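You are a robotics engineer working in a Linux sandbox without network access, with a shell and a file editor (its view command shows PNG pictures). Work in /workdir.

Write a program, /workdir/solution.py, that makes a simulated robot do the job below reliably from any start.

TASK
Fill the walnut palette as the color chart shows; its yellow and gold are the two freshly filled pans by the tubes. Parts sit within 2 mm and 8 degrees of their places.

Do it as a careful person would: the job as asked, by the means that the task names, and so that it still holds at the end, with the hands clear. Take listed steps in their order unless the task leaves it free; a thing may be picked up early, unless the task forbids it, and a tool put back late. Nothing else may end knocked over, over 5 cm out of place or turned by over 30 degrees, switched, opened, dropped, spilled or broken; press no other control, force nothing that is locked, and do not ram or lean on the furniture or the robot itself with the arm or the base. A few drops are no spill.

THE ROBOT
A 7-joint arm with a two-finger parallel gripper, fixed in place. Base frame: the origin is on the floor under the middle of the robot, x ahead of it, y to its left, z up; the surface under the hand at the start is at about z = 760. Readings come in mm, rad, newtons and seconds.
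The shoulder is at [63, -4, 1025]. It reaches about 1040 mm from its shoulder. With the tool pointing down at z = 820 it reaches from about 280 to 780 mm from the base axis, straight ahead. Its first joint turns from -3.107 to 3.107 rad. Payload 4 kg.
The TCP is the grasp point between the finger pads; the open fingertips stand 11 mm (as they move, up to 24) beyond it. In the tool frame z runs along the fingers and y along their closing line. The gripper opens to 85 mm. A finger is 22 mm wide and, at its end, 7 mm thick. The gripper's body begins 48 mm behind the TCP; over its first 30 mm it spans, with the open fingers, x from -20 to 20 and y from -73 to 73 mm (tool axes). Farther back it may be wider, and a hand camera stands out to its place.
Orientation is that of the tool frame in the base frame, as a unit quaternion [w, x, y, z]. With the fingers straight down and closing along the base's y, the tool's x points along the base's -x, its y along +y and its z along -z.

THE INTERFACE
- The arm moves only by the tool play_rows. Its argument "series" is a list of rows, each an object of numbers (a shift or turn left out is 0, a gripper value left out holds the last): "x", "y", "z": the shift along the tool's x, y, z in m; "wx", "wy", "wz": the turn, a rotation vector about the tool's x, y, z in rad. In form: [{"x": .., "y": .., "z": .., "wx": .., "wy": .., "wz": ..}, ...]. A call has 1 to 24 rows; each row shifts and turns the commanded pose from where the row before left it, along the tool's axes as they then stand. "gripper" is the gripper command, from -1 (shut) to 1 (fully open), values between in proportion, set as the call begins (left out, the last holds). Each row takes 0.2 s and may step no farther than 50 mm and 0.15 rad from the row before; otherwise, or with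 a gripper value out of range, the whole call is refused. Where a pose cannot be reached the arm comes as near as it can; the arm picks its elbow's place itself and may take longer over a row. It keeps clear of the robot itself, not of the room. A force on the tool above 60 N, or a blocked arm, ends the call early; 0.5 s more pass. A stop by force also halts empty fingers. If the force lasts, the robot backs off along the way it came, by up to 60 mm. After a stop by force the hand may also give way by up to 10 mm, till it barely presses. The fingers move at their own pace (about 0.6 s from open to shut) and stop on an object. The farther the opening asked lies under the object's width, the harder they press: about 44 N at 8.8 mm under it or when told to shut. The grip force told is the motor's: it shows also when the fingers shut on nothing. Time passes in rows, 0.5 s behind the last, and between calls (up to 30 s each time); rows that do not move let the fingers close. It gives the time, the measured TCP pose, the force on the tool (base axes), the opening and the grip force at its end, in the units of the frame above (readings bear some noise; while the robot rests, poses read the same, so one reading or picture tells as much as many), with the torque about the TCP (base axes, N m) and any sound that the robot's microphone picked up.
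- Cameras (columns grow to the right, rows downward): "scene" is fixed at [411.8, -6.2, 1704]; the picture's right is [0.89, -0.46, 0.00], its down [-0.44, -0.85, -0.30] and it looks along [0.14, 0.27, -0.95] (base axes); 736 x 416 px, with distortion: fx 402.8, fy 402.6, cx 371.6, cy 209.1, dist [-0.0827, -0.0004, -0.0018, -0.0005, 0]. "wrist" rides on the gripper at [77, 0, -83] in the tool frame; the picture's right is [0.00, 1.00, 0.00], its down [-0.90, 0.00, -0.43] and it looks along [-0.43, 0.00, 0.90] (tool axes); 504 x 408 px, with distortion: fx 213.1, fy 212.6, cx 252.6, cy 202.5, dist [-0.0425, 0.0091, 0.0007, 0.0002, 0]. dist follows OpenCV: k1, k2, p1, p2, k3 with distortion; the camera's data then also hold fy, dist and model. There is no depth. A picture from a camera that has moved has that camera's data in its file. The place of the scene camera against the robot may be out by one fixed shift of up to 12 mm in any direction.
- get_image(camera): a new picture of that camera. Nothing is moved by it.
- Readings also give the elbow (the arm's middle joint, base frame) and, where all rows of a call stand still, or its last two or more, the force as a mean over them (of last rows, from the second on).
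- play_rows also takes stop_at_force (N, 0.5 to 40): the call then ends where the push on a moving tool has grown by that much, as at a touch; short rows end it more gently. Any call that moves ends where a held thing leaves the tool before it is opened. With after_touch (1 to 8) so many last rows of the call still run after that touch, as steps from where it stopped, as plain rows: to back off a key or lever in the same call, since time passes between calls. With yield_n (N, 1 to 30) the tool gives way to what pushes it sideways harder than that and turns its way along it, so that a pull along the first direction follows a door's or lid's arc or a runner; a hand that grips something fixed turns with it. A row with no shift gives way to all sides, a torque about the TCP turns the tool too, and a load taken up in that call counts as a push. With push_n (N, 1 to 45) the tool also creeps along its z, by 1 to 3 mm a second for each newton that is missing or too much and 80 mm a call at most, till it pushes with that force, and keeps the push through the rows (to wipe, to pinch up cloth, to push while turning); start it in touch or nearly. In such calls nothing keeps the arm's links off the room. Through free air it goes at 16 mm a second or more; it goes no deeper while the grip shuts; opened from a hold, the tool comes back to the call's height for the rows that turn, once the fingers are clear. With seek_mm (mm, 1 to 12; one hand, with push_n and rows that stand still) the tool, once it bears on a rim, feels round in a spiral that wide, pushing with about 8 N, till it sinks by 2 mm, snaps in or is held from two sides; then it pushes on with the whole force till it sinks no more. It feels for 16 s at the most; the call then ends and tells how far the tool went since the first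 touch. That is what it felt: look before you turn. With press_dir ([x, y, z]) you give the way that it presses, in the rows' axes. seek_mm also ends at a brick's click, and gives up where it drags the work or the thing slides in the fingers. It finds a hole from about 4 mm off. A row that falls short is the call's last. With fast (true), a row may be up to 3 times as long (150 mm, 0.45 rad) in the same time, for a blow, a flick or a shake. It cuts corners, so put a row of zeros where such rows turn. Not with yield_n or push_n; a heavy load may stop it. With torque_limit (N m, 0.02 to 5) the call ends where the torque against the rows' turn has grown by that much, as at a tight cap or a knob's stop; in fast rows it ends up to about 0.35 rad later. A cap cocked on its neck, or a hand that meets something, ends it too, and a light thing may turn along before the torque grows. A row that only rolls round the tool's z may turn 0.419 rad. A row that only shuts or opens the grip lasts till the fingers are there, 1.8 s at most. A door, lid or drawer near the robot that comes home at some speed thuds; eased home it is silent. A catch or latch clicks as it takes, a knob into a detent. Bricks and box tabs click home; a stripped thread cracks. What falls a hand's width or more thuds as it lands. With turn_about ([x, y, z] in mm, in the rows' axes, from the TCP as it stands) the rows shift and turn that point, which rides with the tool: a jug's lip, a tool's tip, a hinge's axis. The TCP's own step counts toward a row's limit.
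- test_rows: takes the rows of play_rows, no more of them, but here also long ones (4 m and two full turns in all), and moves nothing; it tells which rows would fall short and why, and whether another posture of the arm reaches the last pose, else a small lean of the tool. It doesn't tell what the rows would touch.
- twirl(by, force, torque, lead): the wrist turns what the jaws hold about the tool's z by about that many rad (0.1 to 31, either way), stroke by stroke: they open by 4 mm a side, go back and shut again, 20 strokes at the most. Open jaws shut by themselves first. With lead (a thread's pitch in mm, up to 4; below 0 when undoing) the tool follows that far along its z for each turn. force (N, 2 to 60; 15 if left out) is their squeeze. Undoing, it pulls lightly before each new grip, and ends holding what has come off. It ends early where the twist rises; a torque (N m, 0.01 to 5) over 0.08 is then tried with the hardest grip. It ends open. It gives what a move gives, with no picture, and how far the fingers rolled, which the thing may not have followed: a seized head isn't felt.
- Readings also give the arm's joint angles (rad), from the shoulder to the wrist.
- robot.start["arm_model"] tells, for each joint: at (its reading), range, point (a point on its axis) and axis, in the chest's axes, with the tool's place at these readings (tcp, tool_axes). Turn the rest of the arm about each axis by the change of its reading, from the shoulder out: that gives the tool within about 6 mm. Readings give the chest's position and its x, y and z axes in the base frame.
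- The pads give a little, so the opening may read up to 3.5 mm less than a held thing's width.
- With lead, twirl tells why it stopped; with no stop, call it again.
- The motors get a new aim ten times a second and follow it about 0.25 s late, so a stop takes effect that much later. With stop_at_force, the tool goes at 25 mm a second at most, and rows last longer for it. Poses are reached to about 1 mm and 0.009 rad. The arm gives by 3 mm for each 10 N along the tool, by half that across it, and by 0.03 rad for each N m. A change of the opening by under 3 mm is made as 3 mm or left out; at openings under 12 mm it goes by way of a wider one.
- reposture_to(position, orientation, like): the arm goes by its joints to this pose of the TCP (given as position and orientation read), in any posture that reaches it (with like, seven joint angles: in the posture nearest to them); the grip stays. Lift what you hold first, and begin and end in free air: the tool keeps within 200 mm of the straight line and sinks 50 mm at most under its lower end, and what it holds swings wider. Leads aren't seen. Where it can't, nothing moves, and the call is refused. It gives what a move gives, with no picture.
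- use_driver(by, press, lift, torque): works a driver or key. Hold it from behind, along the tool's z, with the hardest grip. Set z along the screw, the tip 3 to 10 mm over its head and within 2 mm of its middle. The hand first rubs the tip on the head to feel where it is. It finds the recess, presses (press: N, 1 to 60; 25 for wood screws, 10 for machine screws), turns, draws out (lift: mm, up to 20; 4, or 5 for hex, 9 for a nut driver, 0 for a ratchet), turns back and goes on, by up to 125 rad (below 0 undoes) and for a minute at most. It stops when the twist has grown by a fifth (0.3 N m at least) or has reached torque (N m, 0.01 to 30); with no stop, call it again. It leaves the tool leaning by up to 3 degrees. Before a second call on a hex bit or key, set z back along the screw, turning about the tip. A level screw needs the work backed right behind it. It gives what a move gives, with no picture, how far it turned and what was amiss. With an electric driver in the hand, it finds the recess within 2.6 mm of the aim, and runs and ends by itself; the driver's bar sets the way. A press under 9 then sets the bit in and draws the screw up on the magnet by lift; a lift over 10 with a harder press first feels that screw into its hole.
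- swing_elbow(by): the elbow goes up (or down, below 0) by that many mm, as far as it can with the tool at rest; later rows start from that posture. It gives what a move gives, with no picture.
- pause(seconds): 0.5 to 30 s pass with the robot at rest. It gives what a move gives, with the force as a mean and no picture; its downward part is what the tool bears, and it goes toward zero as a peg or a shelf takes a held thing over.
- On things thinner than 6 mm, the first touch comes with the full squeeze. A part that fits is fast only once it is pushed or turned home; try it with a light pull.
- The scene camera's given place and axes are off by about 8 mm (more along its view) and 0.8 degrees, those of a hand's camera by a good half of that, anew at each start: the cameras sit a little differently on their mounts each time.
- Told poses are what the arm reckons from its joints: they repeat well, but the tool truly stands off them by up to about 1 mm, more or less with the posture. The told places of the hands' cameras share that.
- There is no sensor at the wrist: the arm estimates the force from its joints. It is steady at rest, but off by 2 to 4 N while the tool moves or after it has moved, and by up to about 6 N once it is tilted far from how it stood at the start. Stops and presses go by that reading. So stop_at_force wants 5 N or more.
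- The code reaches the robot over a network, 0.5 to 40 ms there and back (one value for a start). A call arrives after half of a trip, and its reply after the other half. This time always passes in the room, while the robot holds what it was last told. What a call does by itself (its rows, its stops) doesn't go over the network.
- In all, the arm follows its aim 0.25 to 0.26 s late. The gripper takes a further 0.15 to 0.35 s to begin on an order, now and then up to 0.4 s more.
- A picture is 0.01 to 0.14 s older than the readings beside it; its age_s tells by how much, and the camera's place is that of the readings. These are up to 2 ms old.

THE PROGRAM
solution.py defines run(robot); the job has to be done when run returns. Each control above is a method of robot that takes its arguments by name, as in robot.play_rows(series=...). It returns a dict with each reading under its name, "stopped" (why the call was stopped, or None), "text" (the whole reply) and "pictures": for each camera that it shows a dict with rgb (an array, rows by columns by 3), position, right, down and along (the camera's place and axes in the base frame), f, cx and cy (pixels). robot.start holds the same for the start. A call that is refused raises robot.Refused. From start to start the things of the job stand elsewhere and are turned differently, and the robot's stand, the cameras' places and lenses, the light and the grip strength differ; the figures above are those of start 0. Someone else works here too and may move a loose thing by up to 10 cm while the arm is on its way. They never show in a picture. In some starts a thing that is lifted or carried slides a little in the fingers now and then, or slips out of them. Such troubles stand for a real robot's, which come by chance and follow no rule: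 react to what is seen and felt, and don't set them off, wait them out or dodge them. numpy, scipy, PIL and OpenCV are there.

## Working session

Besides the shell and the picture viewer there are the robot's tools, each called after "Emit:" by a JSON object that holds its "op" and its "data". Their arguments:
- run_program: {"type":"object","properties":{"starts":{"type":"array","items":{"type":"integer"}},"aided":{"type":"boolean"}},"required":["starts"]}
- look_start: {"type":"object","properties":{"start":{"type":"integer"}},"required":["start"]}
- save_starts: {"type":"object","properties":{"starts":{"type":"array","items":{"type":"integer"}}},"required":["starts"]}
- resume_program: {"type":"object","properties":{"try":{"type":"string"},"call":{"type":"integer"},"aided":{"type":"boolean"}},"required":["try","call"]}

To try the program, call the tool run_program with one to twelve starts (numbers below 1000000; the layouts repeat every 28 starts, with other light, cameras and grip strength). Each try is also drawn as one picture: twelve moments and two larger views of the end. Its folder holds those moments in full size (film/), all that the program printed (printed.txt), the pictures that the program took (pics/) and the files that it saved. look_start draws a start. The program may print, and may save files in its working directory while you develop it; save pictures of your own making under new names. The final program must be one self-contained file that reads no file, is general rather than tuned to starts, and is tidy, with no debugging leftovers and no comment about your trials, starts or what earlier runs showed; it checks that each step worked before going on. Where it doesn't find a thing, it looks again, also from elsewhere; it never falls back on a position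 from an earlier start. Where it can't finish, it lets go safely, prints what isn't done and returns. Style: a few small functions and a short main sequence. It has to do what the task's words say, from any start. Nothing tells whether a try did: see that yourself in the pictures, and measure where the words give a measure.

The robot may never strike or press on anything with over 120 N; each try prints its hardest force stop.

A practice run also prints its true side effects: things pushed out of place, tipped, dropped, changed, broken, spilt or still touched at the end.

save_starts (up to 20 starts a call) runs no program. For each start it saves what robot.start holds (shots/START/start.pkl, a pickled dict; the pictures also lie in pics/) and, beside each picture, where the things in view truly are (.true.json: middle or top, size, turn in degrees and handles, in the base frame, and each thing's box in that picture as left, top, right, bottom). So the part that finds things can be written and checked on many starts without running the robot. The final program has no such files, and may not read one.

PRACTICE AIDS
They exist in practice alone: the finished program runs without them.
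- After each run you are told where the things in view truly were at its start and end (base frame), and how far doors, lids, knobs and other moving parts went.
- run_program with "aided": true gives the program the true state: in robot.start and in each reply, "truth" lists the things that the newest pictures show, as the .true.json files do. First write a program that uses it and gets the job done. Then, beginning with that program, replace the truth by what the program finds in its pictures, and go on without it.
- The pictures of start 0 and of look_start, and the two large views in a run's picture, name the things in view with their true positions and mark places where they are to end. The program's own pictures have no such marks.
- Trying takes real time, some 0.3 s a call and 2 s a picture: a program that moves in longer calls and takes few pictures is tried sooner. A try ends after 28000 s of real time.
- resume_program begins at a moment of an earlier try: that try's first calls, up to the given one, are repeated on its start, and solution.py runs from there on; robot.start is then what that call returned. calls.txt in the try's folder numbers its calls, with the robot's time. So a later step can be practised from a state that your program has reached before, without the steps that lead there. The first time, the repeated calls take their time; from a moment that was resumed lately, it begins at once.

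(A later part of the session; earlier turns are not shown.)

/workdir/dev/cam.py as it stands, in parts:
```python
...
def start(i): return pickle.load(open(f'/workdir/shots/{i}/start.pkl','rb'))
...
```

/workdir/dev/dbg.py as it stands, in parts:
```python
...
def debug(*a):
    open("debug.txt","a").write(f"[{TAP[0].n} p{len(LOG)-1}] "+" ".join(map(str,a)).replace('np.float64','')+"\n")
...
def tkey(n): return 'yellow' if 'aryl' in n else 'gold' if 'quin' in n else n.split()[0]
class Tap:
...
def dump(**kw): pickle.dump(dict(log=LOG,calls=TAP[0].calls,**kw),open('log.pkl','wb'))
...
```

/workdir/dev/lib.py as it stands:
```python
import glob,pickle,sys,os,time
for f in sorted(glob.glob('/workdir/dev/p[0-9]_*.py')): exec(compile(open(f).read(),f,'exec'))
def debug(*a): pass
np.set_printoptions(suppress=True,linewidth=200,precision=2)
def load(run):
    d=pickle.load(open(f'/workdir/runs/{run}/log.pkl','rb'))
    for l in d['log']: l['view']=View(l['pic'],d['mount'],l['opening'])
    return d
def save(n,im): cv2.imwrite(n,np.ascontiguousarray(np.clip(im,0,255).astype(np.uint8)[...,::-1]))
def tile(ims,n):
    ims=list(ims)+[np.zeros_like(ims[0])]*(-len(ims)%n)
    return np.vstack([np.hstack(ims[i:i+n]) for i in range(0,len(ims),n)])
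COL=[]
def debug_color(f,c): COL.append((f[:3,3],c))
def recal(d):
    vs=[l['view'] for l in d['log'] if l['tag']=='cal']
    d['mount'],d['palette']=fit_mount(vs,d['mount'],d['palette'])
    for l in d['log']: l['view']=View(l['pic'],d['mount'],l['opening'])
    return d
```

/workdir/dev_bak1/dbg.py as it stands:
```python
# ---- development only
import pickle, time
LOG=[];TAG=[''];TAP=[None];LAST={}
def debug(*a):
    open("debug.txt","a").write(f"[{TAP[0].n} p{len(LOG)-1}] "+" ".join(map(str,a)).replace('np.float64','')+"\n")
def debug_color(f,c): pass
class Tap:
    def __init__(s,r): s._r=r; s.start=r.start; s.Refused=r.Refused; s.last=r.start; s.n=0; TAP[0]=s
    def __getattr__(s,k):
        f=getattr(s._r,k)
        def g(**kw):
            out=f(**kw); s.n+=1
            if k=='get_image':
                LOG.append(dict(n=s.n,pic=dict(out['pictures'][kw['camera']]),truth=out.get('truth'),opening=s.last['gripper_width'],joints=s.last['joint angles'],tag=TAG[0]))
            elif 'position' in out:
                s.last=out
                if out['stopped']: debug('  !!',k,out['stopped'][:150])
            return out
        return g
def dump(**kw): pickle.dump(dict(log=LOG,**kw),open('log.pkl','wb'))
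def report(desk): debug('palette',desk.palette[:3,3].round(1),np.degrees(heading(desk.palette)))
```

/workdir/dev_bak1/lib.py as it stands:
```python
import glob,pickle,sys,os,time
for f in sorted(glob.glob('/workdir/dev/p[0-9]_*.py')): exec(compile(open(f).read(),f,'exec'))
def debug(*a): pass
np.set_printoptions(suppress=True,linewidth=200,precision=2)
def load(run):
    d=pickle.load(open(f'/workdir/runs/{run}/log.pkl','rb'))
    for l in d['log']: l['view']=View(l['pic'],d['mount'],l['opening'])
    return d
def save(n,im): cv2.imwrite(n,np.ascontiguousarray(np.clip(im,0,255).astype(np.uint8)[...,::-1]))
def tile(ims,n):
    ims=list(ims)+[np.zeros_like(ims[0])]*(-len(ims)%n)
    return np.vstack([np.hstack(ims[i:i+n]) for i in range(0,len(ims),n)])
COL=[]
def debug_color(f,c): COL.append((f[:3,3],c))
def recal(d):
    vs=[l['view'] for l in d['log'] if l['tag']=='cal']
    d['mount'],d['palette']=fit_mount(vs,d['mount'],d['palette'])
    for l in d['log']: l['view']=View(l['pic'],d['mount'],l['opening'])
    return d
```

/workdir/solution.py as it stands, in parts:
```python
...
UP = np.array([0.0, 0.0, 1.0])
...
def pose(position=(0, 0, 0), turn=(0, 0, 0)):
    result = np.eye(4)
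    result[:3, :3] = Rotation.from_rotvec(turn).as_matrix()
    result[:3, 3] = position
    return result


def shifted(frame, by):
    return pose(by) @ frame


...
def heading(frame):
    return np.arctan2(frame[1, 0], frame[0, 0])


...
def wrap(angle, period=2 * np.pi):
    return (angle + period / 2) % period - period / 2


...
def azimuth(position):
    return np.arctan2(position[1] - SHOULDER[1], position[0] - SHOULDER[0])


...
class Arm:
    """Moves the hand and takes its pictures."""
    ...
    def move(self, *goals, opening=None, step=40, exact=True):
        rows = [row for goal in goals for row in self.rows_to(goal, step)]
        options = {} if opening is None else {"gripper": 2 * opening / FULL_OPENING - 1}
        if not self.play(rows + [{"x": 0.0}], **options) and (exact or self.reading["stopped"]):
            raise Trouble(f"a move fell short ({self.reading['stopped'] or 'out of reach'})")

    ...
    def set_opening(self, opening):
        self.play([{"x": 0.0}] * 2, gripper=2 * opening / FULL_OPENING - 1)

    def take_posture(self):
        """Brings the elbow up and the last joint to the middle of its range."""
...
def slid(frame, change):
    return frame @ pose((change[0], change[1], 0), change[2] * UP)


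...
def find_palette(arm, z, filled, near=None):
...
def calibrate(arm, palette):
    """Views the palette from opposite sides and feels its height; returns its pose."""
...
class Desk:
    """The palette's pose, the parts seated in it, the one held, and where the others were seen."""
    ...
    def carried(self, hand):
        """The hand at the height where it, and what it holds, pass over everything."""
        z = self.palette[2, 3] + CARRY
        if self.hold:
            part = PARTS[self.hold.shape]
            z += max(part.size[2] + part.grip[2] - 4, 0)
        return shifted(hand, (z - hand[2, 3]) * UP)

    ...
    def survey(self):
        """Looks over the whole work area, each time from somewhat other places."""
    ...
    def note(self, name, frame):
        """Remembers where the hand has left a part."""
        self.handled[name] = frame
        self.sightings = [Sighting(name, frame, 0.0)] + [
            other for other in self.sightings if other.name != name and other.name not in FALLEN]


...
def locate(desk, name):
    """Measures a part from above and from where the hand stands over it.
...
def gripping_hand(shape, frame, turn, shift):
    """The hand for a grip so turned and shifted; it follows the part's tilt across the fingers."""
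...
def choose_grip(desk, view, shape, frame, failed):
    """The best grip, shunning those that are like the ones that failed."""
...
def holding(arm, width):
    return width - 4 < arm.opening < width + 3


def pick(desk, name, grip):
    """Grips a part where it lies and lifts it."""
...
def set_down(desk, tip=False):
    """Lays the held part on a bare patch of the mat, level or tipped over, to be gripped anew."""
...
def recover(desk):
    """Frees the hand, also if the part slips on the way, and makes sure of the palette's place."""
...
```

```bash
cd /workdir; cat /tmp/s11.py; cat > /tmp/c1.py <<'EOF'
import pickle,sys,numpy as np
np.set_printoptions(suppress=True,linewidth=200,precision=1)
d=pickle.load(open(f'/workdir/runs/{sys.argv[1]}/log.pkl','rb'))
a,b=int(sys.argv[2]),int(sys.argv[3]); keys=sys.argv[4:]
for n,p,q,w,f,F,st,tr in d['calls']:
    if a<=n<=b:
        print(n,np.array(p)-[0,0,23.7],round(w,1),round(f,1),np.array(F),(st or '')[:40],[(t['name'][:6],t['centre'],t.get('tilt'),t.get('turn')) for t in tr or [] if any(k in t['name'] for k in keys)])
EOF
python3 /tmp/c1.py 017_start35 258 300 aryl quin; python3 /tmp/s11.py 017_start35 59 60 61 63 64 65
```

```text
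exec(open('/workdir/dev/lib.py').read())
d=load(sys.argv[1])
ii=[int(a) for a in sys.argv[2:]]
save('/tmp/a.png',tile([d['log'][i]['view'].rgb for i in ii],3))
258 [575.3 -66.3 802.4] 58.2 0.1 [ 0.3  0.7 -0.2]  [('arylid', [576.0, -66.0, 765.0], 0, None), ('quinac', [533.0, -145.0, 765.0], 0, None)]
260 [575.  -65.5 803.1] 26.2 0.0 [0.5 0.3 0.2]  [('arylid', [576.0, -66.0, 765.0], 0, None), ('quinac', [533.0, -145.0, 765.0], 0, None)]
261 [573.8 -66.2 780.2] 26.2 0.1 [-0.1  0.   1.3]  [('arylid', [576.0, -66.0, 765.0], 0, None), ('quinac', [533.0, -145.0, 765.0], 0, None)]
262 [575.1 -66.1 774.7] 26.2 0.0 [-0.1 -0.8  1.5]  [('arylid', [576.0, -66.0, 765.0], 0, None), ('quinac', [533.0, -145.0, 765.0], 0, None)]
263 [574.7 -66.  766.2] 26.2 0.0 [-0.6 -0.4  1.3]  [('arylid', [576.0, -66.0, 765.0], 0, None), ('quinac', [533.0, -145.0, 765.0], 0, None)]
264 [574.6 -66.2 766.1] 19.2 27.0 [-0.5 -0.4  1.6]  [('arylid', [576.0, -67.0, 765.0], 1, None), ('quinac', [533.0, -145.0, 765.0], 0, None)]
265 [575.1 -66.2 806.1] 19.2 27.7 [-1.2 -1.2  1.3]  [('arylid', [576.0, -67.0, 805.0], 1, None), ('quinac', [533.0, -145.0, 765.0], 0, None)]
266 [472.7 -98.7 805.2] 19.2 27.2 [ 0.1 -0.3 -0.3]  [('arylid', [473.0, -100.0, 804.0], 1, None), ('quinac', [533.0, -145.0, 765.0], 0, None)]
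268 [472.8 -98.6 794.4] 19.2 27.0 [-0.5  0.5 -0.3]  [('arylid', [473.0, -100.0, 793.0], 1, None), ('quinac', [533.0, -145.0, 765.0], 0, None)]
269 [473.5 -98.1 790.8] 19.2 27.8 [0.4 1.4 0.3]  [('arylid', [474.0, -99.0, 790.0], 1, None), ('quinac', [533.0, -145.0, 765.0], 0, None)]
270 [472.8 -98.5 783.5] 19.2 27.2 [0.3 1.6 1.7]  [('arylid', [474.0, -100.0, 783.0], 1, None), ('quinac', [533.0, -145.0, 765.0], 0, None)]
271 [472.8 -98.6 783.5] 22.4 0.0 [-0.5  0.4  0.5]  [('arylid', [473.0, -99.0, 782.0], 0, None), ('quinac', [533.0, -145.0, 765.0], 0, None)]
272 [472.8 -98.5 783.5] 26.2 0.1 [-0.5  0.4  0.5]  [('arylid', [473.0, -99.0, 782.0], 0, None), ('quinac', [533.0, -145.0, 765.0], 0, None)]
273 [472.4 -98.6 802.9] 26.2 0.2 [-1.   0.4  0.1]  [('arylid', [473.0, -99.0, 782.0], 0, None), ('quinac', [533.0, -145.0, 765.0], 0, None)]
274 [472.4 -98.6 802.8] 85.1 0.0 [-1.4  0.4  0.2]  [('arylid', [473.0, -99.0, 782.0], 0, None), ('quinac', [533.0, -145.0, 765.0], 0, None)]
276 [ 484.6 -146.3  806.3] 58.2 0.1 [-0.6 -0.6  1.8]  [('arylid', [473.0, -99.0, 782.0], 0, None), ('quinac', [533.0, -145.0, 765.0], 0, None)]
278 [ 534.  -144.8  802.6] 58.2 0.0 [-0.3 -1.4  1.3]  [('arylid', [473.0, -99.0, 782.0], 0, None), ('quinac', [533.0, -145.0, 765.0], 0, None)]
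280 [ 532.3 -144.4  802.7] 26.2 0.0 [-0.5 -1.2  0.2]  [('arylid', [473.0, -99.0, 782.0], 0, None), ('quinac', [533.0, -145.0, 765.0], 0, None)]
281 [ 532.7 -144.   780.2] 26.2 0.1 [-0.8 -0.5  0.3]  [('arylid', [473.0, -99.0, 782.0], 0, None), ('quinac', [533.0, -145.0, 765.0], 0, None)]
282 [ 533.1 -144.4  774.3] 26.2 0.0 [-1.1 -0.8  0.8]  [('arylid', [473.0, -99.0, 782.0], 0, None), ('quinac', [533.0, -145.0, 765.0], 0, None)]
283 [ 533.6 -144.3  766.5] 26.2 0.1 [-0.6 -1.2  1. ]  [('arylid', [473.0, -99.0, 782.0], 0, None), ('quinac', [533.0, -145.0, 765.0], 0, None)]
284 [ 533.6 -144.3  766.6] 19.2 27.6 [-0.6 -1.1  1.3]  [('arylid', [473.0, -99.0, 782.0], 0, None), ('quinac', [533.0, -145.0, 765.0], 1, None)]
285 [ 534.  -144.8  805.2] 19.2 27.2 [-0.5  0.3  0.1]  [('arylid', [473.0, -99.0, 782.0], 0, None), ('quinac', [534.0, -145.0, 803.0], 1, None)]
286 [ 472.5 -121.5  804.2] 19.2 27.5 [ 0.  -0.1  0.5]  [('arylid', [473.0, -99.0, 782.0], 0, None), ('quinac', [473.0, -121.0, 803.0], 1, None)]
288 [ 472.2 -120.5  795.3] 19.2 27.6 [-0.7  0.5  0.9]  [('arylid', [473.0, -99.0, 782.0], 0, None), ('quinac', [473.0, -120.0, 794.0], 1, None)]
289 [ 472.7 -120.4  791.1] 19.2 27.3 [-1.   0.  -0.6]  [('arylid', [473.0, -99.0, 782.0], 0, None), ('quinac', [473.0, -120.0, 790.0], 1, None)]
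290 [ 473.4 -120.7  783.9] 19.2 27.6 [-0.8 -0.3  1.2] stopped in row 6: the force on the tool  [('arylid', [473.0, -99.0, 782.0], 0, None), ('quinac', [474.0, -121.0, 783.0], 1, None)]
291 [ 473.3 -120.8  783.9] 19.2 27.5 [0.4 0.5 2.9]  [('arylid', [473.0, -99.0, 782.0], 0, None), ('quinac', [474.0, -121.0, 783.0], 1, None)]
292 [ 472.6 -121.1  782.5] 22.4 0.1 [-0.4 -0.1 -0.5]  [('arylid', [476.0, -100.0, 787.0], 166, None), ('quinac', [524.0, -197.0, 769.0], 87, None)]
293 [ 472.6 -121.1  782.6] 26.2 0.0 [-0.4 -0.2 -0.5]  [('arylid', [476.0, -100.0, 787.0], 166, None), ('quinac', [524.0, -197.0, 769.0], 87, None)]
294 [ 472.4 -120.9  803.6] 26.2 0.1 [ 0.2 -0.7  0.1]  [('arylid', [476.0, -100.0, 787.0], 166, None), ('quinac', [524.0, -197.0, 769.0], 87, None)]
295 [ 472.6 -120.7  802.6] 85.1 0.1 [-0.6 -0.7 -0.8]  [('arylid', [476.0, -100.0, 787.0], 166, None), ('quinac', [524.0, -197.0, 769.0], 87, None)]
297 [472.6 -68.  807.1] 57.9 0.1 [ 0.4 -0.3  0.7]  [('arylid', [476.0, -100.0, 787.0], 166, None), ('quinac', [524.0, -197.0, 769.0], 87, None)]
299 [ 403.4 -199.5  846.8] 85.1 0.1 [0.1 0.2 0.8]  [('arylid', [476.0, -100.0, 787.0], 166, None), ('quinac', [524.0, -197.0, 769.0], 87, None)]
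```

View /tmp/a.png

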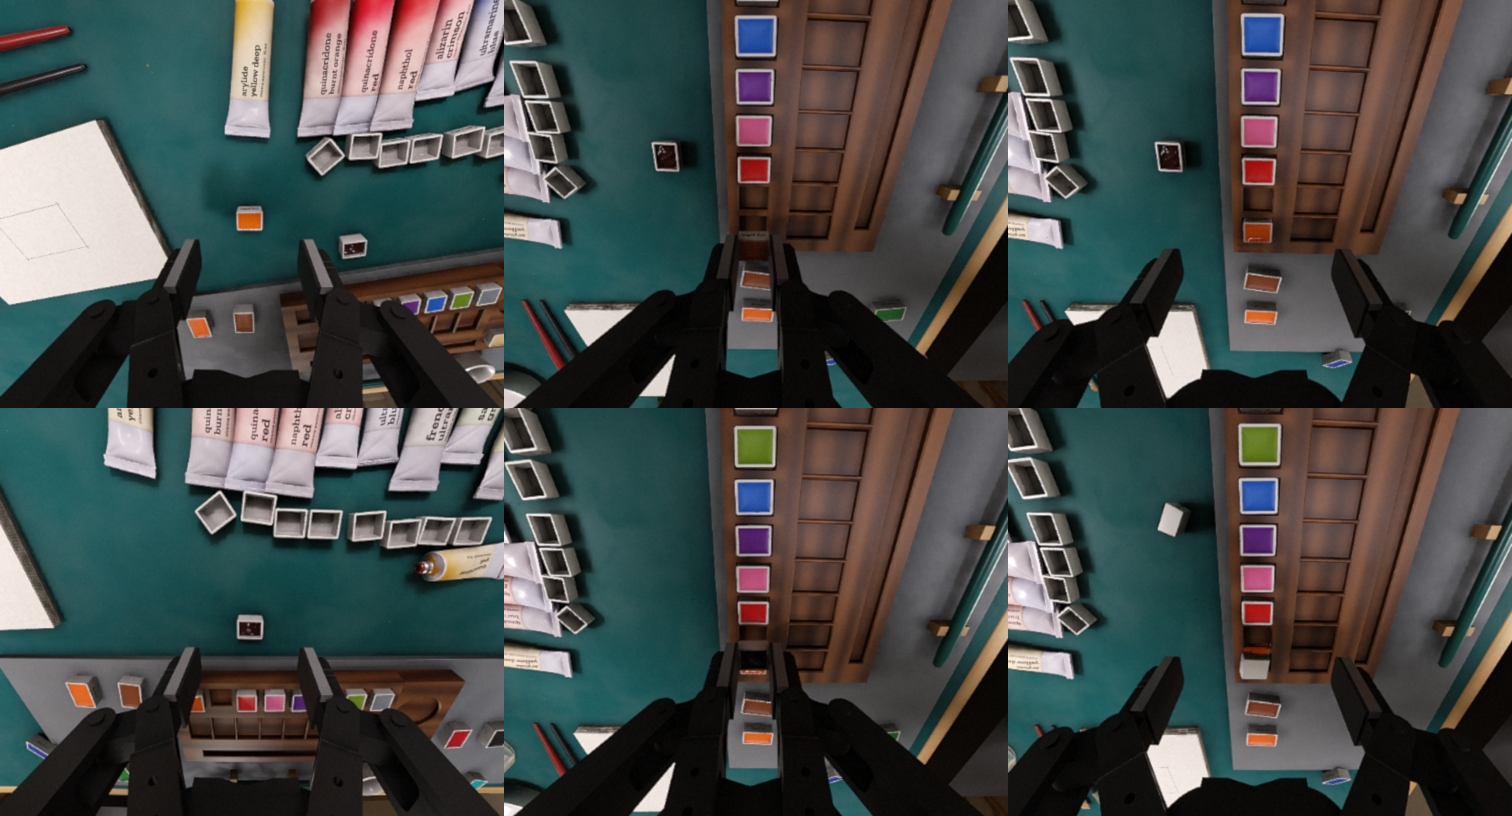

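```bash
cd /workdir/runs; ls -d * | cut -d_ -f1 | uniq -c | tr '\n' ' '; echo; grep -E "MOVED (aryl|quin)" */debug.txt | cut -c1-170 | head -60; echo; grep -E "insert (yellow|gold)" 01[47]*/debug.txt | cut -c1-120
```

```text
      1 002       1 004       1 005       1 006       1 007       2 008      10 009       8 010       3 011       1 012       1 013      10 014       1 015       3 016      12 017 
017_start35/debug.txt:[292 p64]   MOVED arylide yellow deep half pan [473. -99. 782.] [ 476. -100.  787.] 166
017_start35/debug.txt:[626 p138]   MOVED quinacridone gold half pan [423.  -4. 803.] [425.  -4. 793.] 80
017_start35/debug.txt:[627 p138]   MOVED quinacridone gold half pan [425.  -4. 793.] [431. -16. 771.] 0
017_start35/debug.txt:[880 p204]   MOVED quinacridone gold half pan [429.  10. 784.] [429.  11. 775.] 101
017_start35/debug.txt:[881 p204]   MOVED quinacridone gold half pan [429.  11. 775.] [433.  -2. 771.] 180
017_start35/debug.txt:[897 p207]   MOVED quinacridone gold half pan [397.  22. 785.] [396.  22. 775.] 101

014_start0/debug.txt:[255 p56] insert gold [0.  0.1] [ 0.5 -0.  -1.2] 1.0 [0. 1. 2.]
014_start0/debug.txt:[275 p60] insert yellow [-0.5 -0.4] [-0.5  0.6 -0.7] 0.2 [0. 1. 2.]
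014_start13/debug.txt:[336 p80] insert gold [ 0.2 -0.1] [-0.1  0.2 -1.4] 0.5 [ 1. -1.  2.]
014_start13/debug.txt:[358 p84] insert yellow [0.3 0.3] [-0.  -0.1 -1. ] 0.4 [ 1. -1.  2.]
014_start17/debug.txt:[232 p53] insert yellow [-1.   0.4] [ 0.6  0.2 -1.4] 0.4 [ 1. -2.  3.]
014_start17/debug.txt:[252 p57] insert gold [-0.   0.2] [-0.3 -0.2 -1.3] 0.3 [ 0. -0.  2.]
014_start19/debug.txt:[271 p62] insert gold [ 0.7 -0.4] [-0.4  0.5 -1.4] 0.5 [-0.  0.  6.]
014_start19/debug.txt:[291 p66] insert yellow [-0.4 -0. ] [-0.   0.4 -0.4] 0.3 [ 1. -0.  2.]
014_start20/debug.txt:[269 p61] insert yellow [-0.2 -0.9] [-0.2  0.1 -1.6] 0.7 [ 0. -0.  5.]
014_start20/debug.txt:[293 p67] insert gold [-0.2  0.3] [-0.3  0.  -1.4] 0.4 [ 1. -0.  1.]
014_start21/debug.txt:[270 p61] insert yellow [ 0.6 -0.2] [-0.   0.3 -0.2] 0.4 [1. 2. 1.]
014_start21/debug.txt:[294 p67] insert gold [-0.1  0.1] [-0.7  0.  -0.8] 0.1 [1. 1. 2.]
014_start24/debug.txt:[228 p54] insert yellow [-0.4 -0.7] [-0.5  0.5 -1.7] 1.0 [ 1. -3.  2.]
014_start24/debug.txt:[252 p60] insert gold [-0.3  0.1] [-0.6 -0.2 -1.2] 0.3 [1. 0. 3.]
014_start25/debug.txt:[211 p51] insert gold [0.3 0.3] [-0.6  0.1 -0.4] 0.3 [-3. -1.  7.]
014_start25/debug.txt:[232 p55] insert yellow [-0.6  0.3] [-0.5 -0.  -1.2] 0.2 [-2.  0.  6.]
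014_start26/debug.txt:[257 p61] insert gold [-0.4  0.6] [ 0.2 -0.2 -1.6] 0.6 [-0. -0.  4.]
014_start26/debug.txt:[278 p65] insert yellow [0.1 0.3] [-0.6  0.2 -1.7] 0.7 [ 0. -0.  4.]
014_start29/debug.txt:[320 p71] insert yellow [0.2 0.2] [-0.2 -0.  -1.3] 0.4 [-1. -1.  1.]
014_start29/debug.txt:[345 p77] insert gold [-0.4  0.6] [ 0.1  0.1 -1.5] 0.5 [0. 0. 2.]
017_start0/debug.txt:[254 p56] insert gold [-0.4  0.1 -1.2] 0.2 [2. 1. 2.]
017_start0/debug.txt:[274 p60] insert yellow [-0.3 -0.1 -1. ] 0.4 [-2. -2.  3.]
017_start25/debug.txt:[246 p55] insert gold [ 0.4 -0.2 -0.5] -0.5 [ 0. -1.  5.]
017_start25/debug.txt:[267 p59] insert yellow [-0.3 -0.1 -1.5] 0.5 [-0. -1.  5.]
017_start28/debug.txt:[257 p57] insert gold [-0.6 -0.1 -1.4] 0.6 [-1. -2.  4.]
017_start28/debug.txt:[277 p61] insert yellow [ 0.1 -0.2 -0.6] 0.4 [-0. -0.  3.]
017_start30/debug.txt:[236 p53] insert yellow [-0.3  0.1 -1.5] 0.5 [-0. -1.  5.]
017_start30/debug.txt:[277 p62] insert gold [ 0.6 -0.1 -0.7] 0.4 [ 0. -2.  2.]
017_start31/debug.txt:[236 p52] insert yellow [-0.2  0.6 -1.1] 0.6 [ 1. -1.  4.]
017_start31/debug.txt:[257 p56] insert gold [-0.5 -0.  -1.2] 0.3 [ 2. -0.  4.]
017_start32/debug.txt:[239 p53] insert yellow [-0.1  0.1 -0.7] -0.0 [0. 1. 2.]
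017_start32/debug.txt:[260 p57] insert gold [-0.3  0.6 -1.4] 0.4 [1. 1. 5.]
017_start33/debug.txt:[261 p64] insert gold [-0.3 -0.5 -1.4] 0.7 [-1. -2.  5.]
017_start33/debug.txt:[282 p68] insert yellow [ 0.2  0.9 -1.3] 0.3 [ 2. -3.  3.]
017_start34/debug.txt:[251 p56] insert yellow [-0.2 -0.1 -0.9] 0.1 [-1.  2.  4.]
017_start34/debug.txt:[296 p65] insert gold [ 0.2 -0.1 -0.7] 0.1 [1. 0. 2.]
017_start35/debug.txt:[270 p60] insert yellow [ 0.2  0.1 -0.5] 0.4 [0. 2. 2.]
017_start35/debug.txt:[291 p64] insert gold [-0.6  0.1 -1. ] 0.3 [0. 0. 3.]
017_start35/debug.txt:[369 p86] insert gold [-0.5  0.1 -0.4] 0.1 [ 0. -0.  1.]
017_start35/debug.txt:[771 p184] insert gold [ -0.4  -0.1 -11.6] 10.6 [0. 1. 2.]
017_start35/debug.txt:[778 p185] insert gold [ -1.1   0.1 -11.4] 10.4 [1. 0. 2.]
017_start35/debug.txt:[845 p197] insert gold [  0.1  -0.5 -10.3] 10.1 [-0. -0. -0.]
017_start35/debug.txt:[852 p198] insert gold [ -0.5   0.2 -10.6] 10.3 [-0.  0.  2.]
017_start35/debug.txt:[953 p223] insert yellow [-0.8 -0.  -0.6] -0.3 [ 1. -1.  2.]
017_start36/debug.txt:[242 p55] insert gold [-0.6 -0.1 -1.8] 0.8 [-1. -1.  5.]
017_start36/debug.txt:[262 p59] insert yellow [-0.3  0.4 -1.5] 0.5 [ 0. -2.  5.]
017_start37/debug.txt:[284 p62] insert gold [ 0.2 -0.2 -1.2] 0.6 [ 2. -2.  3.]
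017_start37/debug.txt:[304 p66] insert yellow [-0.2  0.1 -1.3] 0.3 [ 2. -2.  2.]
017_start38/debug.txt:[244 p54] insert yellow [ 0.3  0.4 -1.2] 0.2 [-2.  1.  4.]
017_start38/debug.txt:[265 p58] insert gold [ 0.1 -0.  -1.3] 0.4 [-0. -0.  3.]
```

```bash
cd /workdir; python3 /tmp/c1.py 017_start35 698 716 quin; python3 /tmp/c1.py 017_start35 747 754 quin;python3 /tmp/c1.py 017_start35 783 789 quin;  python3 /tmp/c1.py 017_start35 857 863 quin; ls shots | head -3; cat shots/0/pics/*wrist*.true.json | head -60
```

```text
698 [430.5 -15.  772.7] 26.2 0.0 [ 0.7 -0.7  1. ]  [('quinac', [431.0, -16.0, 771.0], 0, None)]
699 [430.5 -15.  772.7] 19.2 27.1 [ 0.8 -0.7  0.9]  [('quinac', [431.0, -15.0, 771.0], 1, None)]
700 [429.9 -15.1 804.9] 19.2 27.2 [-0.4 -0.4 -1.3]  [('quinac', [431.0, -16.0, 804.0], 1, None)]
701 [ 473.3 -120.8  805.5] 19.2 27.1 [-1.2 -0.7  3.4]  [('quinac', [474.0, -122.0, 804.0], 2, None)]
703 [ 471.4 -121.4  802.2] 19.2 27.4 [-3.1 -2.1 14.2]  [('quinac', [473.0, -122.0, 803.0], 11, None)]
704 [ 471.1 -121.2  801.8] 19.5 27.4 [-3.3 -1.8 13.7]  [('quinac', [472.0, -121.0, 803.0], 12, None)]
705 [ 469.8 -119.9  801.5] 19.5 27.5 [-2.7 -0.5  8.2]  [('quinac', [471.0, -120.0, 802.0], 12, None)]
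706 [347.6 -14.2 804.6] 19.2 27.3 [ 0.5 -0.4 -0.1]  [('quinac', [349.0, -14.0, 806.0], 10, None)]
708 [415.9  -1.6 781.7] 19.2 27.0 [ 0.7 -1.   0.1]  [('quinac', [417.0, -2.0, 783.0], 10, None)]
709 [416.   -2.  772.2] 19.2 27.1 [ 0.6 -0.8 -0.5]  [('quinac', [417.0, -2.0, 774.0], 10, None)]
710 [416.   -1.9 772.2] 22.4 0.1 [ 0.7 -0.8 -0.5]  [('quinac', [429.0, -2.0, 774.0], 87, None)]
711 [416.   -1.9 772.2] 26.2 0.1 [ 0.7 -0.7 -0.5]  [('quinac', [429.0, -2.0, 774.0], 87, None)]
712 [415.6  -1.6 802.8] 26.2 0.0 [ 0.6 -1.  -0.5]  [('quinac', [429.0, -2.0, 774.0], 87, None)]
713 [ 401.7 -199.5  847.3] 84.8 0.0 [ 0.8  0.4 -0.4]  [('quinac', [429.0, -2.0, 774.0], 87, None)]
715 [363.6  -2.5 806.7] 57.9 0.1 [0.  0.3 1. ]  [('quinac', [429.0, -2.0, 774.0], 87, None)]
747 [346.1 -15.1 809.1] 19.2 26.9 [ 0.1 -0.4 -0.9]  [('quinac', [346.0, -15.0, 810.0], 1, None)]
749 [414.4 -12.1 780.6] 19.2 27.3 [ 0.2 -0.4 -0.7]  [('quinac', [415.0, -12.0, 782.0], 1, None)]
750 [415.  -12.4 771.1] 19.2 26.8 [ 0.4  0.2 -0.1]  [('quinac', [415.0, -13.0, 771.0], 1, None)]
751 [414.9 -12.4 771. ] 22.4 0.1 [ 0.4  0.2 -0.1]  [('quinac', [415.0, -12.0, 771.0], 0, None)]
752 [414.9 -12.4 771. ] 26.2 0.2 [ 0.4  0.2 -0.1]  [('quinac', [415.0, -12.0, 771.0], 0, None)]
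753 [414.9 -12.3 803.5] 26.2 0.0 [ 0.3 -0.6 -1.3]  [('quinac', [415.0, -12.0, 771.0], 0, None)]
754 [ 401.9 -199.4  846.7] 85.1 0.0 [ 0.8  0.4 -0.7]  [('quinac', [415.0, -12.0, 771.0], 0, None)]
784 [413.8  -2.7 781.8] 19.2 27.7 [ 0.3 -0.1  0.5]  [('quinac', [417.0, -3.0, 782.0], 13, None)]
785 [415.1  -3.9 771.9] 19.2 27.6 [ 0.9 -0.5  0.8]  [('quinac', [418.0, -4.0, 773.0], 13, None)]
786 [415.1  -3.9 771.8] 22.4 0.1 [ 0.8 -0.5  0.6]  [('quinac', [385.0, -6.0, 771.0], 180, None)]
787 [415.   -3.9 771.8] 26.2 0.1 [ 0.7 -0.1  0.4]  [('quinac', [385.0, -6.0, 771.0], 180, None)]
788 [415.5  -2.7 803. ] 26.2 0.1 [ 0.9  0.2 -0.4]  [('quinac', [385.0, -6.0, 771.0], 180, None)]
789 [ 402.8 -200.3  846.9] 84.8 0.0 [ 0.4  0.7 -1.5]  [('quinac', [385.0, -6.0, 771.0], 180, None)]
858 [427.2   9.9 781.3] 19.2 26.8 [0.4 0.  0.2]  [('quinac', [429.0, 10.0, 783.0], 13, None)]
859 [426.8   8.8 771.8] 19.2 26.7 [-1.4  0.1  1. ]  [('quinac', [429.0, 9.0, 773.0], 13, None)]
860 [427.3   8.9 771. ] 22.4 0.2 [-0.7  0.8  0. ]  [('quinac', [402.0, 12.0, 771.0], 180, None)]
861 [427.6   8.9 772.1] 26.2 0.0 [-0.5  0.9  0.1]  [('quinac', [402.0, 12.0, 771.0], 180, None)]
862 [427.2   9.  802.5] 26.2 0.0 [2.  0.3 0.5]  [('quinac', [402.0, 12.0, 771.0], 180, None)]
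863 [ 401.9 -199.9  847.2] 85.1 0.0 [ 0.8  0.4 -0.2]  [('quinac', [402.0, 12.0, 771.0], 180, None)]
0
1
10
{"time_s": 0.0, "things": [{"name": "arylide yellow deep half pan", "centre": [545.0, 505.0, 765.0], "size": [19.0, 16.0, 10.0], "yaw": 105.0, "tilt": 0, "foot_top_z": [760.0, 770.0], "box": [340, 201, 353, 212]}, {"name": "quinacridone gold half pan", "centre": [515.0, 466.0, 765.0], "size": [19.0, 16.0, 10.0], "yaw": 61.0, "tilt": 0, "foot_top_z": [760.0, 770.0], "box": [322, 186, 335, 198]}, {"name": "scarlet half pan", "centre": [700.0, 229.0, 769.0], "size": [19.0, 16.0, 10.0], "yaw": -119.0, "tilt": 24, "foot_top_z": [760.0, 778.0], "box": [207, 263, 217, 272]}, {"name": "rose half pan", "centre": [335.0, 410.0, 771.0], "size": [19.0, 16.0, 10.0], "yaw": 125.0, "tilt": 0, "foot_top_z": [766.0, 776.0], "box": [303, 75, 319, 93]}, {"name": "violet half pan", "centre": [742.0, 139.0, 771.0], "size": [19.0, 16.0, 10.0], "yaw": 20.0, "tilt": 0, "foot_top_z": [766.0, 776.0]}, {"name": "cobalt half pan", "centre": [583.0, 141.0, 771.0], "size": [19.0, 16.0, 10.0], "yaw": 5.0, "tilt": 0, "foot_top_z": [766.0, 776.0], "box": [158, 218, 169, 229]}, {"name": "olive half pan", "centre": [360.0, 530.0, 771.0], "size": [19.0, 16.0, 10.0], "yaw": 64.0, "tilt": 0, "foot_top_z": [766.0, 776.0], "box": [375, 95, 393, 111]}, {"name": "slate half pan", "centre": [348.0, 323.0, 771.0], "size": [19.0, 16.0, 10.0], "yaw": 146.0, "tilt": 0, "foot_top_z": [766.0, 776.0], "box": [246, 86, 261, 103]}, {"name": "lemon whole pan", "centre": [689.0, 84.0, 771.0], "size": [30.0, 19.0, 10.0], "yaw": -77.0, "tilt": 0, "foot_top_z": [766.0, 776.0]}, {"name": "orange whole pan", "centre": [398.0, 476.0, 771.0], "size": [30.0, 19.0, 10.0], "yaw": 42.0, "tilt": 0, "foot_top_z": [766.0, 776.0], "box":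 [336, 117, 357, 139]}, {"name": "crimson whole pan", "centre": [611.0, 173.0, 771.0], "size": [30.0, 19.0, 10.0], "yaw": 48.0, "tilt": 0, "foot_top_z": [766.0, 776.0], "box": [172, 228, 189, 243]}, {"name": "prussian whole pan", "centre": [307.0, 474.0, 771.0], "size": [30.0, 19.0, 10.0], "yaw": 38.0, "tilt": 0, "foot_top_z": [766.0, 776.0], "box": [344, 50, 368, 77]}, {"name": "turquoise whole pan", "centre": [596.0, 94.0, 771.0], "size": [30.0, 19.0, 10.0], "yaw": 37.0, "tilt": 0, "foot_top_z": [766.0, 776.0], "box": [133, 221, 151, 237]}, {"name": "emerald whole pan", "centre": [303.0, 352.0, 771.0], "size": [30.0, 19.0, 10.0], "yaw": -37.0, "tilt": 0, "foot_top_z": [766.0, 776.0], "box": [262, 45, 285, 74]}, {"name": "chestnut whole pan", "centre": [430.0, 444.0, 771.0], "size": [30.0, 19.0, 10.0], "yaw": 36.0, "tilt": 0, "foot_top_z": [766.0, 776.0], "box": [315, 137, 334, 158]}, {"name": "black whole pan", "centre": [643.0, 141.0, 771.0], "size": [30.0, 19.0, 10.0], "yaw": 54.0, "tilt": 0, "foot_top_z": [766.0, 776.0]}]}
```

```bash
cd /workdir/dev; cat > t_wet.py <<'EOF'
import random
def true_of(name):
    for t in TAP[0].last.get('truth') or []:
        if tkey(t['name'])==name: return t
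def upright(desk,name):
    failed=[]
    for k in range(8):
        try:
            view,shape,frame=locate(desk,name)
            if shape==name and abs(frame[2,3]-desk.mat-10)<2: return frame
            grip=choose_grip(desk,view,shape,frame,failed); failed.append(grip.hand)
            pick(desk,name,grip); failed.pop(); set_down(desk,tip=grip.square and shape!=name)
        except Lost: return None
        except Trouble as t: debug('TROUBLE',t); recover(desk)
def run(robot):
    robot=Tap(robot);arm=Arm(robot);desk=None; R=[]
    rnd=random.Random(int(abs(robot.start['position'][0]*1000))+int(robot.start['pictures']['wrist']['f']*1000))
    try:
        arm.take_posture()
        desk=Desk(arm,calibrate(arm,find_palette(arm,782.,{})))
        desk.survey()
        name='yellow'
        while robot.n<750:
            frame=upright(desk,name)
            if frame is None:
                if name=='gold': break
                name='gold'; continue
            t0=true_of(name); frame=slid(frame,(0,0,np.pi*(abs(wrap(heading(frame)-azimuth(frame[:3,3])))>np.pi/2)))
            hand=gripping_hand(name,frame,0,0)
            arm.move(desk.carried(hand),opening=26); arm.move(shifted(hand,10*UP),step=10)
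            off=np.zeros(3); dyaw=0
            while robot.n<750:
                h=shifted(hand,off)@pose(turn=-dyaw*UP)
                arm.move(h,step=5)
                arm.set_opening(9)
                if not holding(arm,19): arm.set_opening(26); break
                h=arm.hand
                dz=rnd.choice([-3,-1.4,-1.4,0,0.5,1]); lat=rnd.choice([0,0,0.8]); tl=rnd.choice([0,0,0,1.5,-1.5,3]); ax=rnd.choice([0,1]); op=rnd.choice([19.3,22.4,22.4])
                turn=np.eye(3)[ax]*np.radians(tl); lift=abs(np.sin(np.radians(tl)))*(9.5,8)[ax]
                g=shifted(h@pose(turn=turn),(dz+lift)*UP)
                arm.move(shifted(h@pose(turn=turn),4*UP),shifted(g,(1.5-min(dz,0))*UP),step=3,exact=False)
                arm.move(g,g@pose((0,lat,0)),step=1.5,exact=False)
                a=true_of(name); F=arm.reading['wrist_force']; hz=arm.hand[2,3]-h[2,3]-lift
                arm.set_opening(op); b=true_of(name)
                arm.set_opening(26); c=true_of(name)
                R.append(dict(dz=dz,lat=lat,tl=tl,ax=ax,op=op,a=a,b=b,c=c,F=F,hz=hz,gf=0))
                debug('CYCLE',dz,lat,tl,ax,op,round(hz,1),np.round(F),np.subtract(c['centre'],a['centre']),c['yaw']-a['yaw'],a['tilt'],b['tilt'],c['tilt'])
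                off=np.subtract(c['centre'],t0['centre'])*(1,1,0); dyaw=wrap(np.radians(c['yaw']-t0['yaw']),np.pi)
                if c['tilt']>5 or np.linalg.norm(off)>25 or abs(dyaw)>0.5: break
                if np.linalg.norm(np.subtract(c['centre'],a['centre'])[:2])>2.5 or abs(c['yaw']-a['yaw'])>8:
                    arm.move(shifted(arm.hand,12*UP),step=10); arm.move(shifted(hand,off+10*UP)@pose(turn=-dyaw*UP))
            arm.move(desk.carried(arm.hand),step=10)
            c=true_of(name); desk.note(name,pose(np.add(c['centre'],(0,0,5))))
    finally:
        dump(mount=arm.mount,palette=desk and desk.palette,R=R)
EOF
cat p[0-4]_*.py dbg.py t_wet.py > ../solution.py
```

```text
(no output)
```

Emit:
{"op": "run_program", "data": {"starts": [35,34,38,0,30,36], "aided": true}}

```text
start 35: the program ran to its end; ended at 986 s after 754 calls; force stops 0; side effects: none; picture: runs/018_start35/film.png
truly, at the start (base frame, mm): arylide yellow deep half pan middle [576.0, -66.0, 765.0], turned -100.0 degrees; quinacridone gold half pan middle [533.0, -145.0, 765.0], turned 89.0 degrees; scarlet half pan middle [506.0, -360.0, 769.0], turned -66.0 degrees; rose half pan middle [403.0, 44.0, 771.0], turned 67.0 degrees; violet half pan middle [503.0, -487.0, 770.0], turned 142.0 degrees; cobalt half pan middle [301.0, -335.0, 771.0], turned 37.0 degrees; olive half pan middle [499.0, 88.0, 768.0], turned -178.0 degrees; slate half pan middle [359.0, -53.0, 771.0], turned 59.0 degrees; lemon whole pan middle [404.0, -450.0, 771.0], turned 3.0 degrees; orange whole pan middle [468.0, 5.0, 771.0], turned -3.0 degrees; crimson whole pan middle [404.0, -360.0, 771.0], turned 3.0 degrees; prussian whole pan middle [376.0, 89.0, 769.0], turned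 59.0 degrees; turquoise whole pan middle [307.0, -424.0, 771.0], turned -13.0 degrees; emerald whole pan middle [338.0, 5.0, 771.0], turned 6.0 degrees; chestnut whole pan middle [468.0, -40.0, 771.0], turned -9.0 degrees; black whole pan middle [404.0, -405.0, 771.0], turned 9.0 degrees
truly, at the end (base frame, mm): arylide yellow deep half pan middle [450.0, -56.0, 771.0], turned -55.0 degrees; quinacridone gold half pan middle [533.0, -145.0, 765.0], turned 89.0 degrees; scarlet half pan middle [508.0, -360.0, 769.0], turned -71.0 degrees; rose half pan middle [403.0, 44.0, 771.0], turned 67.0 degrees; cobalt half pan middle [301.0, -335.0, 771.0], turned 37.0 degrees; olive half pan middle [499.0, 88.0, 768.0], turned -179.0 degrees; slate half pan middle [359.0, -53.0, 771.0], turned 59.0 degrees; lemon whole pan middle [404.0, -450.0, 771.0], turned 3.0 degrees; orange whole pan middle [468.0, 5.0, 771.0], turned -3.0 degrees; crimson whole pan middle [404.0, -360.0, 771.0], turned 3.0 degrees; prussian whole pan middle [376.0, 90.0, 769.0], turned 60.0 degrees; turquoise whole pan middle [307.0, -424.0, 771.0], turned -13.0 degrees; emerald whole pan middle [338.0, 5.0, 771.0], turned 6.0 degrees; chestnut whole pan middle [472.0, -39.0, 771.0], turned -8.0 degrees; black whole pan middle [404.0, -405.0, 771.0], turned 9.0 degrees; buff half pan middle [404.0, -40.0, 771.0], turned 6.0 degrees

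start 34: the program ran to its end; ended at 982 s after 752 calls; force stops 0; side effects: none; picture: runs/018_start34/film.png
truly, at the start (base frame, mm): arylide yellow deep half pan middle [596.0, 66.0, 765.0], turned -36.0 degrees; quinacridone gold half pan middle [598.0, 10.0, 765.0], turned 12.0 degrees; scarlet half pan middle [462.0, -222.0, 771.0], turned -170.0 degrees; rose half pan middle [429.0, 164.0, 771.0], turned 80.0 degrees; violet half pan middle [468.0, -300.0, 771.0], turned -2.0 degrees; cobalt half pan middle [338.0, -210.0, 771.0], turned -2.0 degrees; olive half pan middle [483.0, 236.0, 769.0], turned 143.0 degrees; slate half pan middle [338.0, 110.0, 771.0], turned 2.0 degrees; lemon whole pan middle [379.0, -307.0, 771.0], turned -138.0 degrees; orange whole pan middle [511.0, 174.0, 769.0], turned 24.0 degrees; crimson whole pan middle [404.0, -210.0, 771.0], turned 3.0 degrees; prussian whole pan middle [436.0, 239.0, 769.0], turned 38.0 degrees; turquoise whole pan middle [345.0, -244.0, 771.0], turned 18.0 degrees; emerald whole pan middle [300.0, 159.0, 771.0], turned 96.0 degrees; chestnut whole pan middle [468.0, 110.0, 771.0], turned -9.0 degrees; black whole pan middle [404.0, -255.0, 771.0], turned 9.0 degrees
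truly, at the end (base frame, mm): arylide yellow deep half pan middle [383.0, 152.0, 771.0], turned 45.0 degrees; quinacridone gold half pan middle [598.0, 10.0, 765.0], turned 12.0 degrees; scarlet half pan middle [462.0, -222.0, 771.0], turned -170.0 degrees; rose half pan middle [429.0, 164.0, 771.0], turned 80.0 degrees; violet half pan middle [468.0, -300.0, 771.0], turned -2.0 degrees; cobalt half pan middle [338.0, -210.0, 771.0], turned -2.0 degrees; olive half pan middle [483.0, 238.0, 768.0], turned 146.0 degrees; slate half pan middle [338.0, 110.0, 771.0], turned 2.0 degrees; lemon whole pan middle [379.0, -307.0, 771.0], turned -138.0 degrees; orange whole pan middle [513.0, 174.0, 769.0], turned 22.0 degrees; crimson whole pan middle [404.0, -210.0, 771.0], turned 3.0 degrees; prussian whole pan middle [436.0, 240.0, 769.0], turned 37.0 degrees; turquoise whole pan middle [345.0, -244.0, 771.0], turned 18.0 degrees; emerald whole pan middle [300.0, 159.0, 771.0], turned 96.0 degrees; chestnut whole pan middle [468.0, 110.0, 771.0], turned -9.0 degrees; black whole pan middle [404.0, -255.0, 771.0], turned 9.0 degrees

start 38: the program ran to its end; ended at 959 s after 756 calls; force stops 0; side effects: none; picture: runs/018_start38/film.png
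truly, at the start (base frame, mm): arylide yellow deep half pan middle [586.0, 24.0, 765.0], turned 148.0 degrees; quinacridone gold half pan middle [570.0, -17.0, 765.0], turned 5.0 degrees; scarlet half pan middle [504.0, -278.0, 770.0], turned -113.0 degrees; rose half pan middle [404.0, 105.0, 771.0], turned -3.0 degrees; violet half pan middle [484.0, -375.0, 771.0], turned 117.0 degrees; cobalt half pan middle [339.0, -242.0, 771.0], turned -17.0 degrees; olive half pan middle [468.0, 150.0, 771.0], turned 9.0 degrees; slate half pan middle [338.0, 60.0, 771.0], turned 2.0 degrees; lemon whole pan middle [359.0, -370.0, 771.0], turned 69.0 degrees; orange whole pan middle [485.0, 115.0, 771.0], turned -1.0 degrees; crimson whole pan middle [404.0, -260.0, 771.0], turned 3.0 degrees; prussian whole pan middle [420.0, 151.0, 771.0], turned 41.0 degrees; turquoise whole pan middle [308.0, -347.0, 771.0], turned 22.0 degrees; emerald whole pan middle [287.0, 82.0, 770.0], turned 82.0 degrees; chestnut whole pan middle [468.0, 60.0, 771.0], turned -9.0 degrees; black whole pan middle [404.0, -305.0, 771.0], turned 9.0 degrees
truly, at the end (base frame, mm): arylide yellow deep half pan middle [462.0, 91.0, 771.0], turned 115.0 degrees; quinacridone gold half pan middle [570.0, -17.0, 765.0], turned 5.0 degrees; scarlet half pan middle [506.0, -279.0, 769.0], turned -108.0 degrees; rose half pan middle [404.0, 105.0, 771.0], turned -3.0 degrees; violet half pan middle [484.0, -375.0, 771.0], turned 117.0 degrees; olive half pan middle [468.0, 150.0, 771.0], turned 9.0 degrees; slate half pan middle [338.0, 60.0, 771.0], turned 2.0 degrees; lemon whole pan middle [359.0, -370.0, 771.0], turned 69.0 degrees; orange whole pan middle [485.0, 115.0, 771.0], turned -1.0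 degrees; crimson whole pan middle [404.0, -260.0, 771.0], turned 3.0 degrees; prussian whole pan middle [420.0, 151.0, 771.0], turned 41.0 degrees; turquoise whole pan middle [308.0, -347.0, 771.0], turned 22.0 degrees; emerald whole pan middle [285.0, 83.0, 769.0], turned 88.0 degrees; chestnut whole pan middle [470.0, 55.0, 771.0], turned -1.0 degrees; black whole pan middle [404.0, -305.0, 771.0], turned 9.0 degrees; buff half pan middle [404.0, 60.0, 771.0], turned 6.0 degrees

start 0: the program ran to its end; ended at 984 s after 751 calls; force stops 0; side effects: none; picture: runs/018_start0/film.png
truly, at the start (base frame, mm): arylide yellow deep half pan middle [545.0, 505.0, 765.0], turned 105.0 degrees; quinacridone gold half pan middle [515.0, 466.0, 765.0], turned 61.0 degrees; scarlet half pan middle [700.0, 229.0, 769.0], turned -119.0 degrees; rose half pan middle [335.0, 410.0, 771.0], turned 125.0 degrees; violet half pan middle [742.0, 139.0, 771.0], turned 20.0 degrees; cobalt half pan middle [583.0, 141.0, 771.0], turned 5.0 degrees; olive half pan middle [360.0, 530.0, 771.0], turned 64.0 degrees; slate half pan middle [348.0, 323.0, 771.0], turned 146.0 degrees; lemon whole pan middle [689.0, 84.0, 771.0], turned -77.0 degrees; orange whole pan middle [398.0, 476.0, 771.0], turned 42.0 degrees; crimson whole pan middle [611.0, 173.0, 771.0], turned 48.0 degrees; prussian whole pan middle [307.0, 474.0, 771.0], turned 38.0 degrees; turquoise whole pan middle [596.0, 94.0, 771.0], turned 37.0 degrees; emerald whole pan middle [303.0, 352.0, 771.0], turned -37.0 degrees; chestnut whole pan middle [430.0, 444.0, 771.0], turned 36.0 degrees; black whole pan middle [643.0, 141.0, 771.0], turned 54.0 degrees
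truly, at the end (base frame, mm): arylide yellow deep half pan middle [395.0, 445.0, 771.0], turned 151.0 degrees; quinacridone gold half pan middle [515.0, 466.0, 765.0], turned 61.0 degrees; scarlet half pan middle [702.0, 231.0, 768.0], turned -127.0 degrees; rose half pan middle [336.0, 411.0, 771.0], turned 125.0 degrees; violet half pan middle [743.0, 139.0, 771.0], turned 20.0 degrees; cobalt half pan middle [584.0, 141.0, 771.0], turned 4.0 degrees; olive half pan middle [360.0, 530.0, 771.0], turned 64.0 degrees; slate half pan middle [355.0, 370.0, 771.0], turned 132.0 degrees; lemon whole pan middle [689.0, 84.0, 771.0], turned -77.0 degrees; orange whole pan middle [399.0, 476.0, 771.0], turned 42.0 degrees; crimson whole pan middle [611.0, 173.0, 771.0], turned 48.0 degrees; prussian whole pan middle [307.0, 474.0, 771.0], turned 38.0 degrees; turquoise whole pan middle [596.0, 94.0, 771.0], turned 37.0 degrees; emerald whole pan middle [303.0, 353.0, 771.0], turned -37.0 degrees; chestnut whole pan middle [436.0, 442.0, 771.0], turned 49.0 degrees; black whole pan middle [643.0, 141.0, 771.0], turned 54.0 degrees

start 30: the program ran to its end; ended at 972 s after 753 calls; force stops 0; side effects: none; picture: runs/018_start30/film.png
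truly, at the start (base frame, mm): arylide yellow deep half pan middle [486.0, 370.0, 765.0], turned 159.0 degrees; quinacridone gold half pan middle [592.0, 324.0, 765.0], turned 57.0 degrees; scarlet half pan middle [686.0, 107.0, 768.0], turned -58.0 degrees; rose half pan middle [364.0, 284.0, 771.0], turned 145.0 degrees; violet half pan middle [733.0, 6.0, 771.0], turned 170.0 degrees; cobalt half pan middle [528.0, -42.0, 771.0], turned 145.0 degrees; olive half pan middle [366.0, 366.0, 771.0], turned 54.0 degrees; slate half pan middle [306.0, 182.0, 771.0], turned -172.0 degrees; lemon whole pan middle [692.0, -50.0, 771.0], turned 90.0 degrees; orange whole pan middle [398.0, 335.0, 771.0], turned 42.0 degrees; crimson whole pan middle [611.0, 31.0, 771.0], turned 48.0 degrees; prussian whole pan middle [310.0, 357.0, 770.0], turned 32.0 degrees; turquoise whole pan middle [564.0, -71.0, 771.0], turned 107.0 degrees; emerald whole pan middle [306.0, 243.0, 771.0], turned 51.0 degrees; chestnut whole pan middle [430.0, 303.0, 771.0], turned 36.0 degrees; black whole pan middle [643.0, 0.0, 771.0], turned 54.0 degrees
truly, at the end (base frame, mm): arylide yellow deep half pan middle [348.0, 289.0, 771.0], turned 152.0 degrees; quinacridone gold half pan middle [592.0, 324.0, 765.0], turned 57.0 degrees; scarlet half pan middle [686.0, 108.0, 765.0], turned -53.0 degrees; rose half pan middle [375.0, 298.0, 771.0], turned 149.0 degrees; violet half pan middle [733.0, 6.0, 771.0], turned 170.0 degrees; cobalt half pan middle [528.0, -42.0, 771.0], turned 145.0 degrees; olive half pan middle [366.0, 367.0, 771.0], turned 54.0 degrees; slate half pan middle [306.0, 182.0, 771.0], turned -172.0 degrees; lemon whole pan middle [692.0, -50.0, 771.0], turned 89.0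 degrees; orange whole pan middle [398.0, 335.0, 771.0], turned 42.0 degrees; crimson whole pan middle [611.0, 31.0, 771.0], turned 48.0 degrees; prussian whole pan middle [308.0, 359.0, 769.0], turned 38.0 degrees; turquoise whole pan middle [564.0, -71.0, 771.0], turned 107.0 degrees; emerald whole pan middle [306.0, 243.0, 771.0], turned 51.0 degrees; chestnut whole pan middle [430.0, 303.0, 771.0], turned 36.0 degrees; black whole pan middle [643.0, 0.0, 771.0], turned 54.0 degrees

start 36: the program ran to its end; ended at 973 s after 752 calls; force stops 0; side effects: none; picture: runs/018_start36/film.png
truly, at the start (base frame, mm): arylide yellow deep half pan middle [583.0, 405.0, 765.0], turned 45.0 degrees; quinacridone gold half pan middle [548.0, 476.0, 765.0], turned -15.0 degrees; scarlet half pan middle [656.0, 218.0, 771.0], turned 46.0 degrees; rose half pan middle [353.0, 431.0, 771.0], turned 42.0 degrees; violet half pan middle [696.0, 150.0, 771.0], turned -46.0 degrees; cobalt half pan middle [502.0, 108.0, 768.0], turned 157.0 degrees; olive half pan middle [366.0, 508.0, 771.0], turned 54.0 degrees; slate half pan middle [305.0, 320.0, 771.0], turned 68.0 degrees; lemon whole pan middle [684.0, 66.0, 769.0], turned -121.0 degrees; orange whole pan middle [398.0, 476.0, 771.0], turned 42.0 degrees; crimson whole pan middle [607.0, 188.0, 771.0], turned -132.0 degrees; prussian whole pan middle [315.0, 492.0, 771.0], turned -14.0 degrees; turquoise whole pan middle [596.0, 94.0, 771.0], turned 37.0 degrees; emerald whole pan middle [255.0, 370.0, 771.0], turned -64.0 degrees; chestnut whole pan middle [430.0, 444.0, 771.0], turned 36.0 degrees; black whole pan middle [643.0, 141.0, 771.0], turned 54.0 degrees
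truly, at the end (base frame, mm): arylide yellow deep half pan middle [388.0, 385.0, 771.0], turned 117.0 degrees; quinacridone gold half pan middle [548.0, 476.0, 765.0], turned -15.0 degrees; scarlet half pan middle [656.0, 218.0, 771.0], turned 46.0 degrees; rose half pan middle [353.0, 431.0, 771.0], turned 42.0 degrees; violet half pan middle [696.0, 150.0, 771.0], turned -46.0 degrees; cobalt half pan middle [502.0, 106.0, 768.0], turned 157.0 degrees; olive half pan middle [366.0, 508.0, 771.0], turned 54.0 degrees; slate half pan middle [305.0, 320.0, 771.0], turned 68.0 degrees; lemon whole pan middle [685.0, 65.0, 768.0], turned -125.0 degrees; orange whole pan middle [398.0, 476.0, 771.0], turned 42.0 degrees; crimson whole pan middle [607.0, 188.0, 771.0], turned -132.0 degrees; prussian whole pan middle [315.0, 492.0, 771.0], turned -14.0 degrees; turquoise whole pan middle [596.0, 94.0, 771.0], turned 37.0 degrees; chestnut whole pan middle [430.0, 444.0, 771.0], turned 36.0 degrees; black whole pan middle [643.0, 141.0, 771.0], turned 54.0 degrees; buff half pan middle [401.0, 404.0, 771.0], turned 114.0 degrees
```

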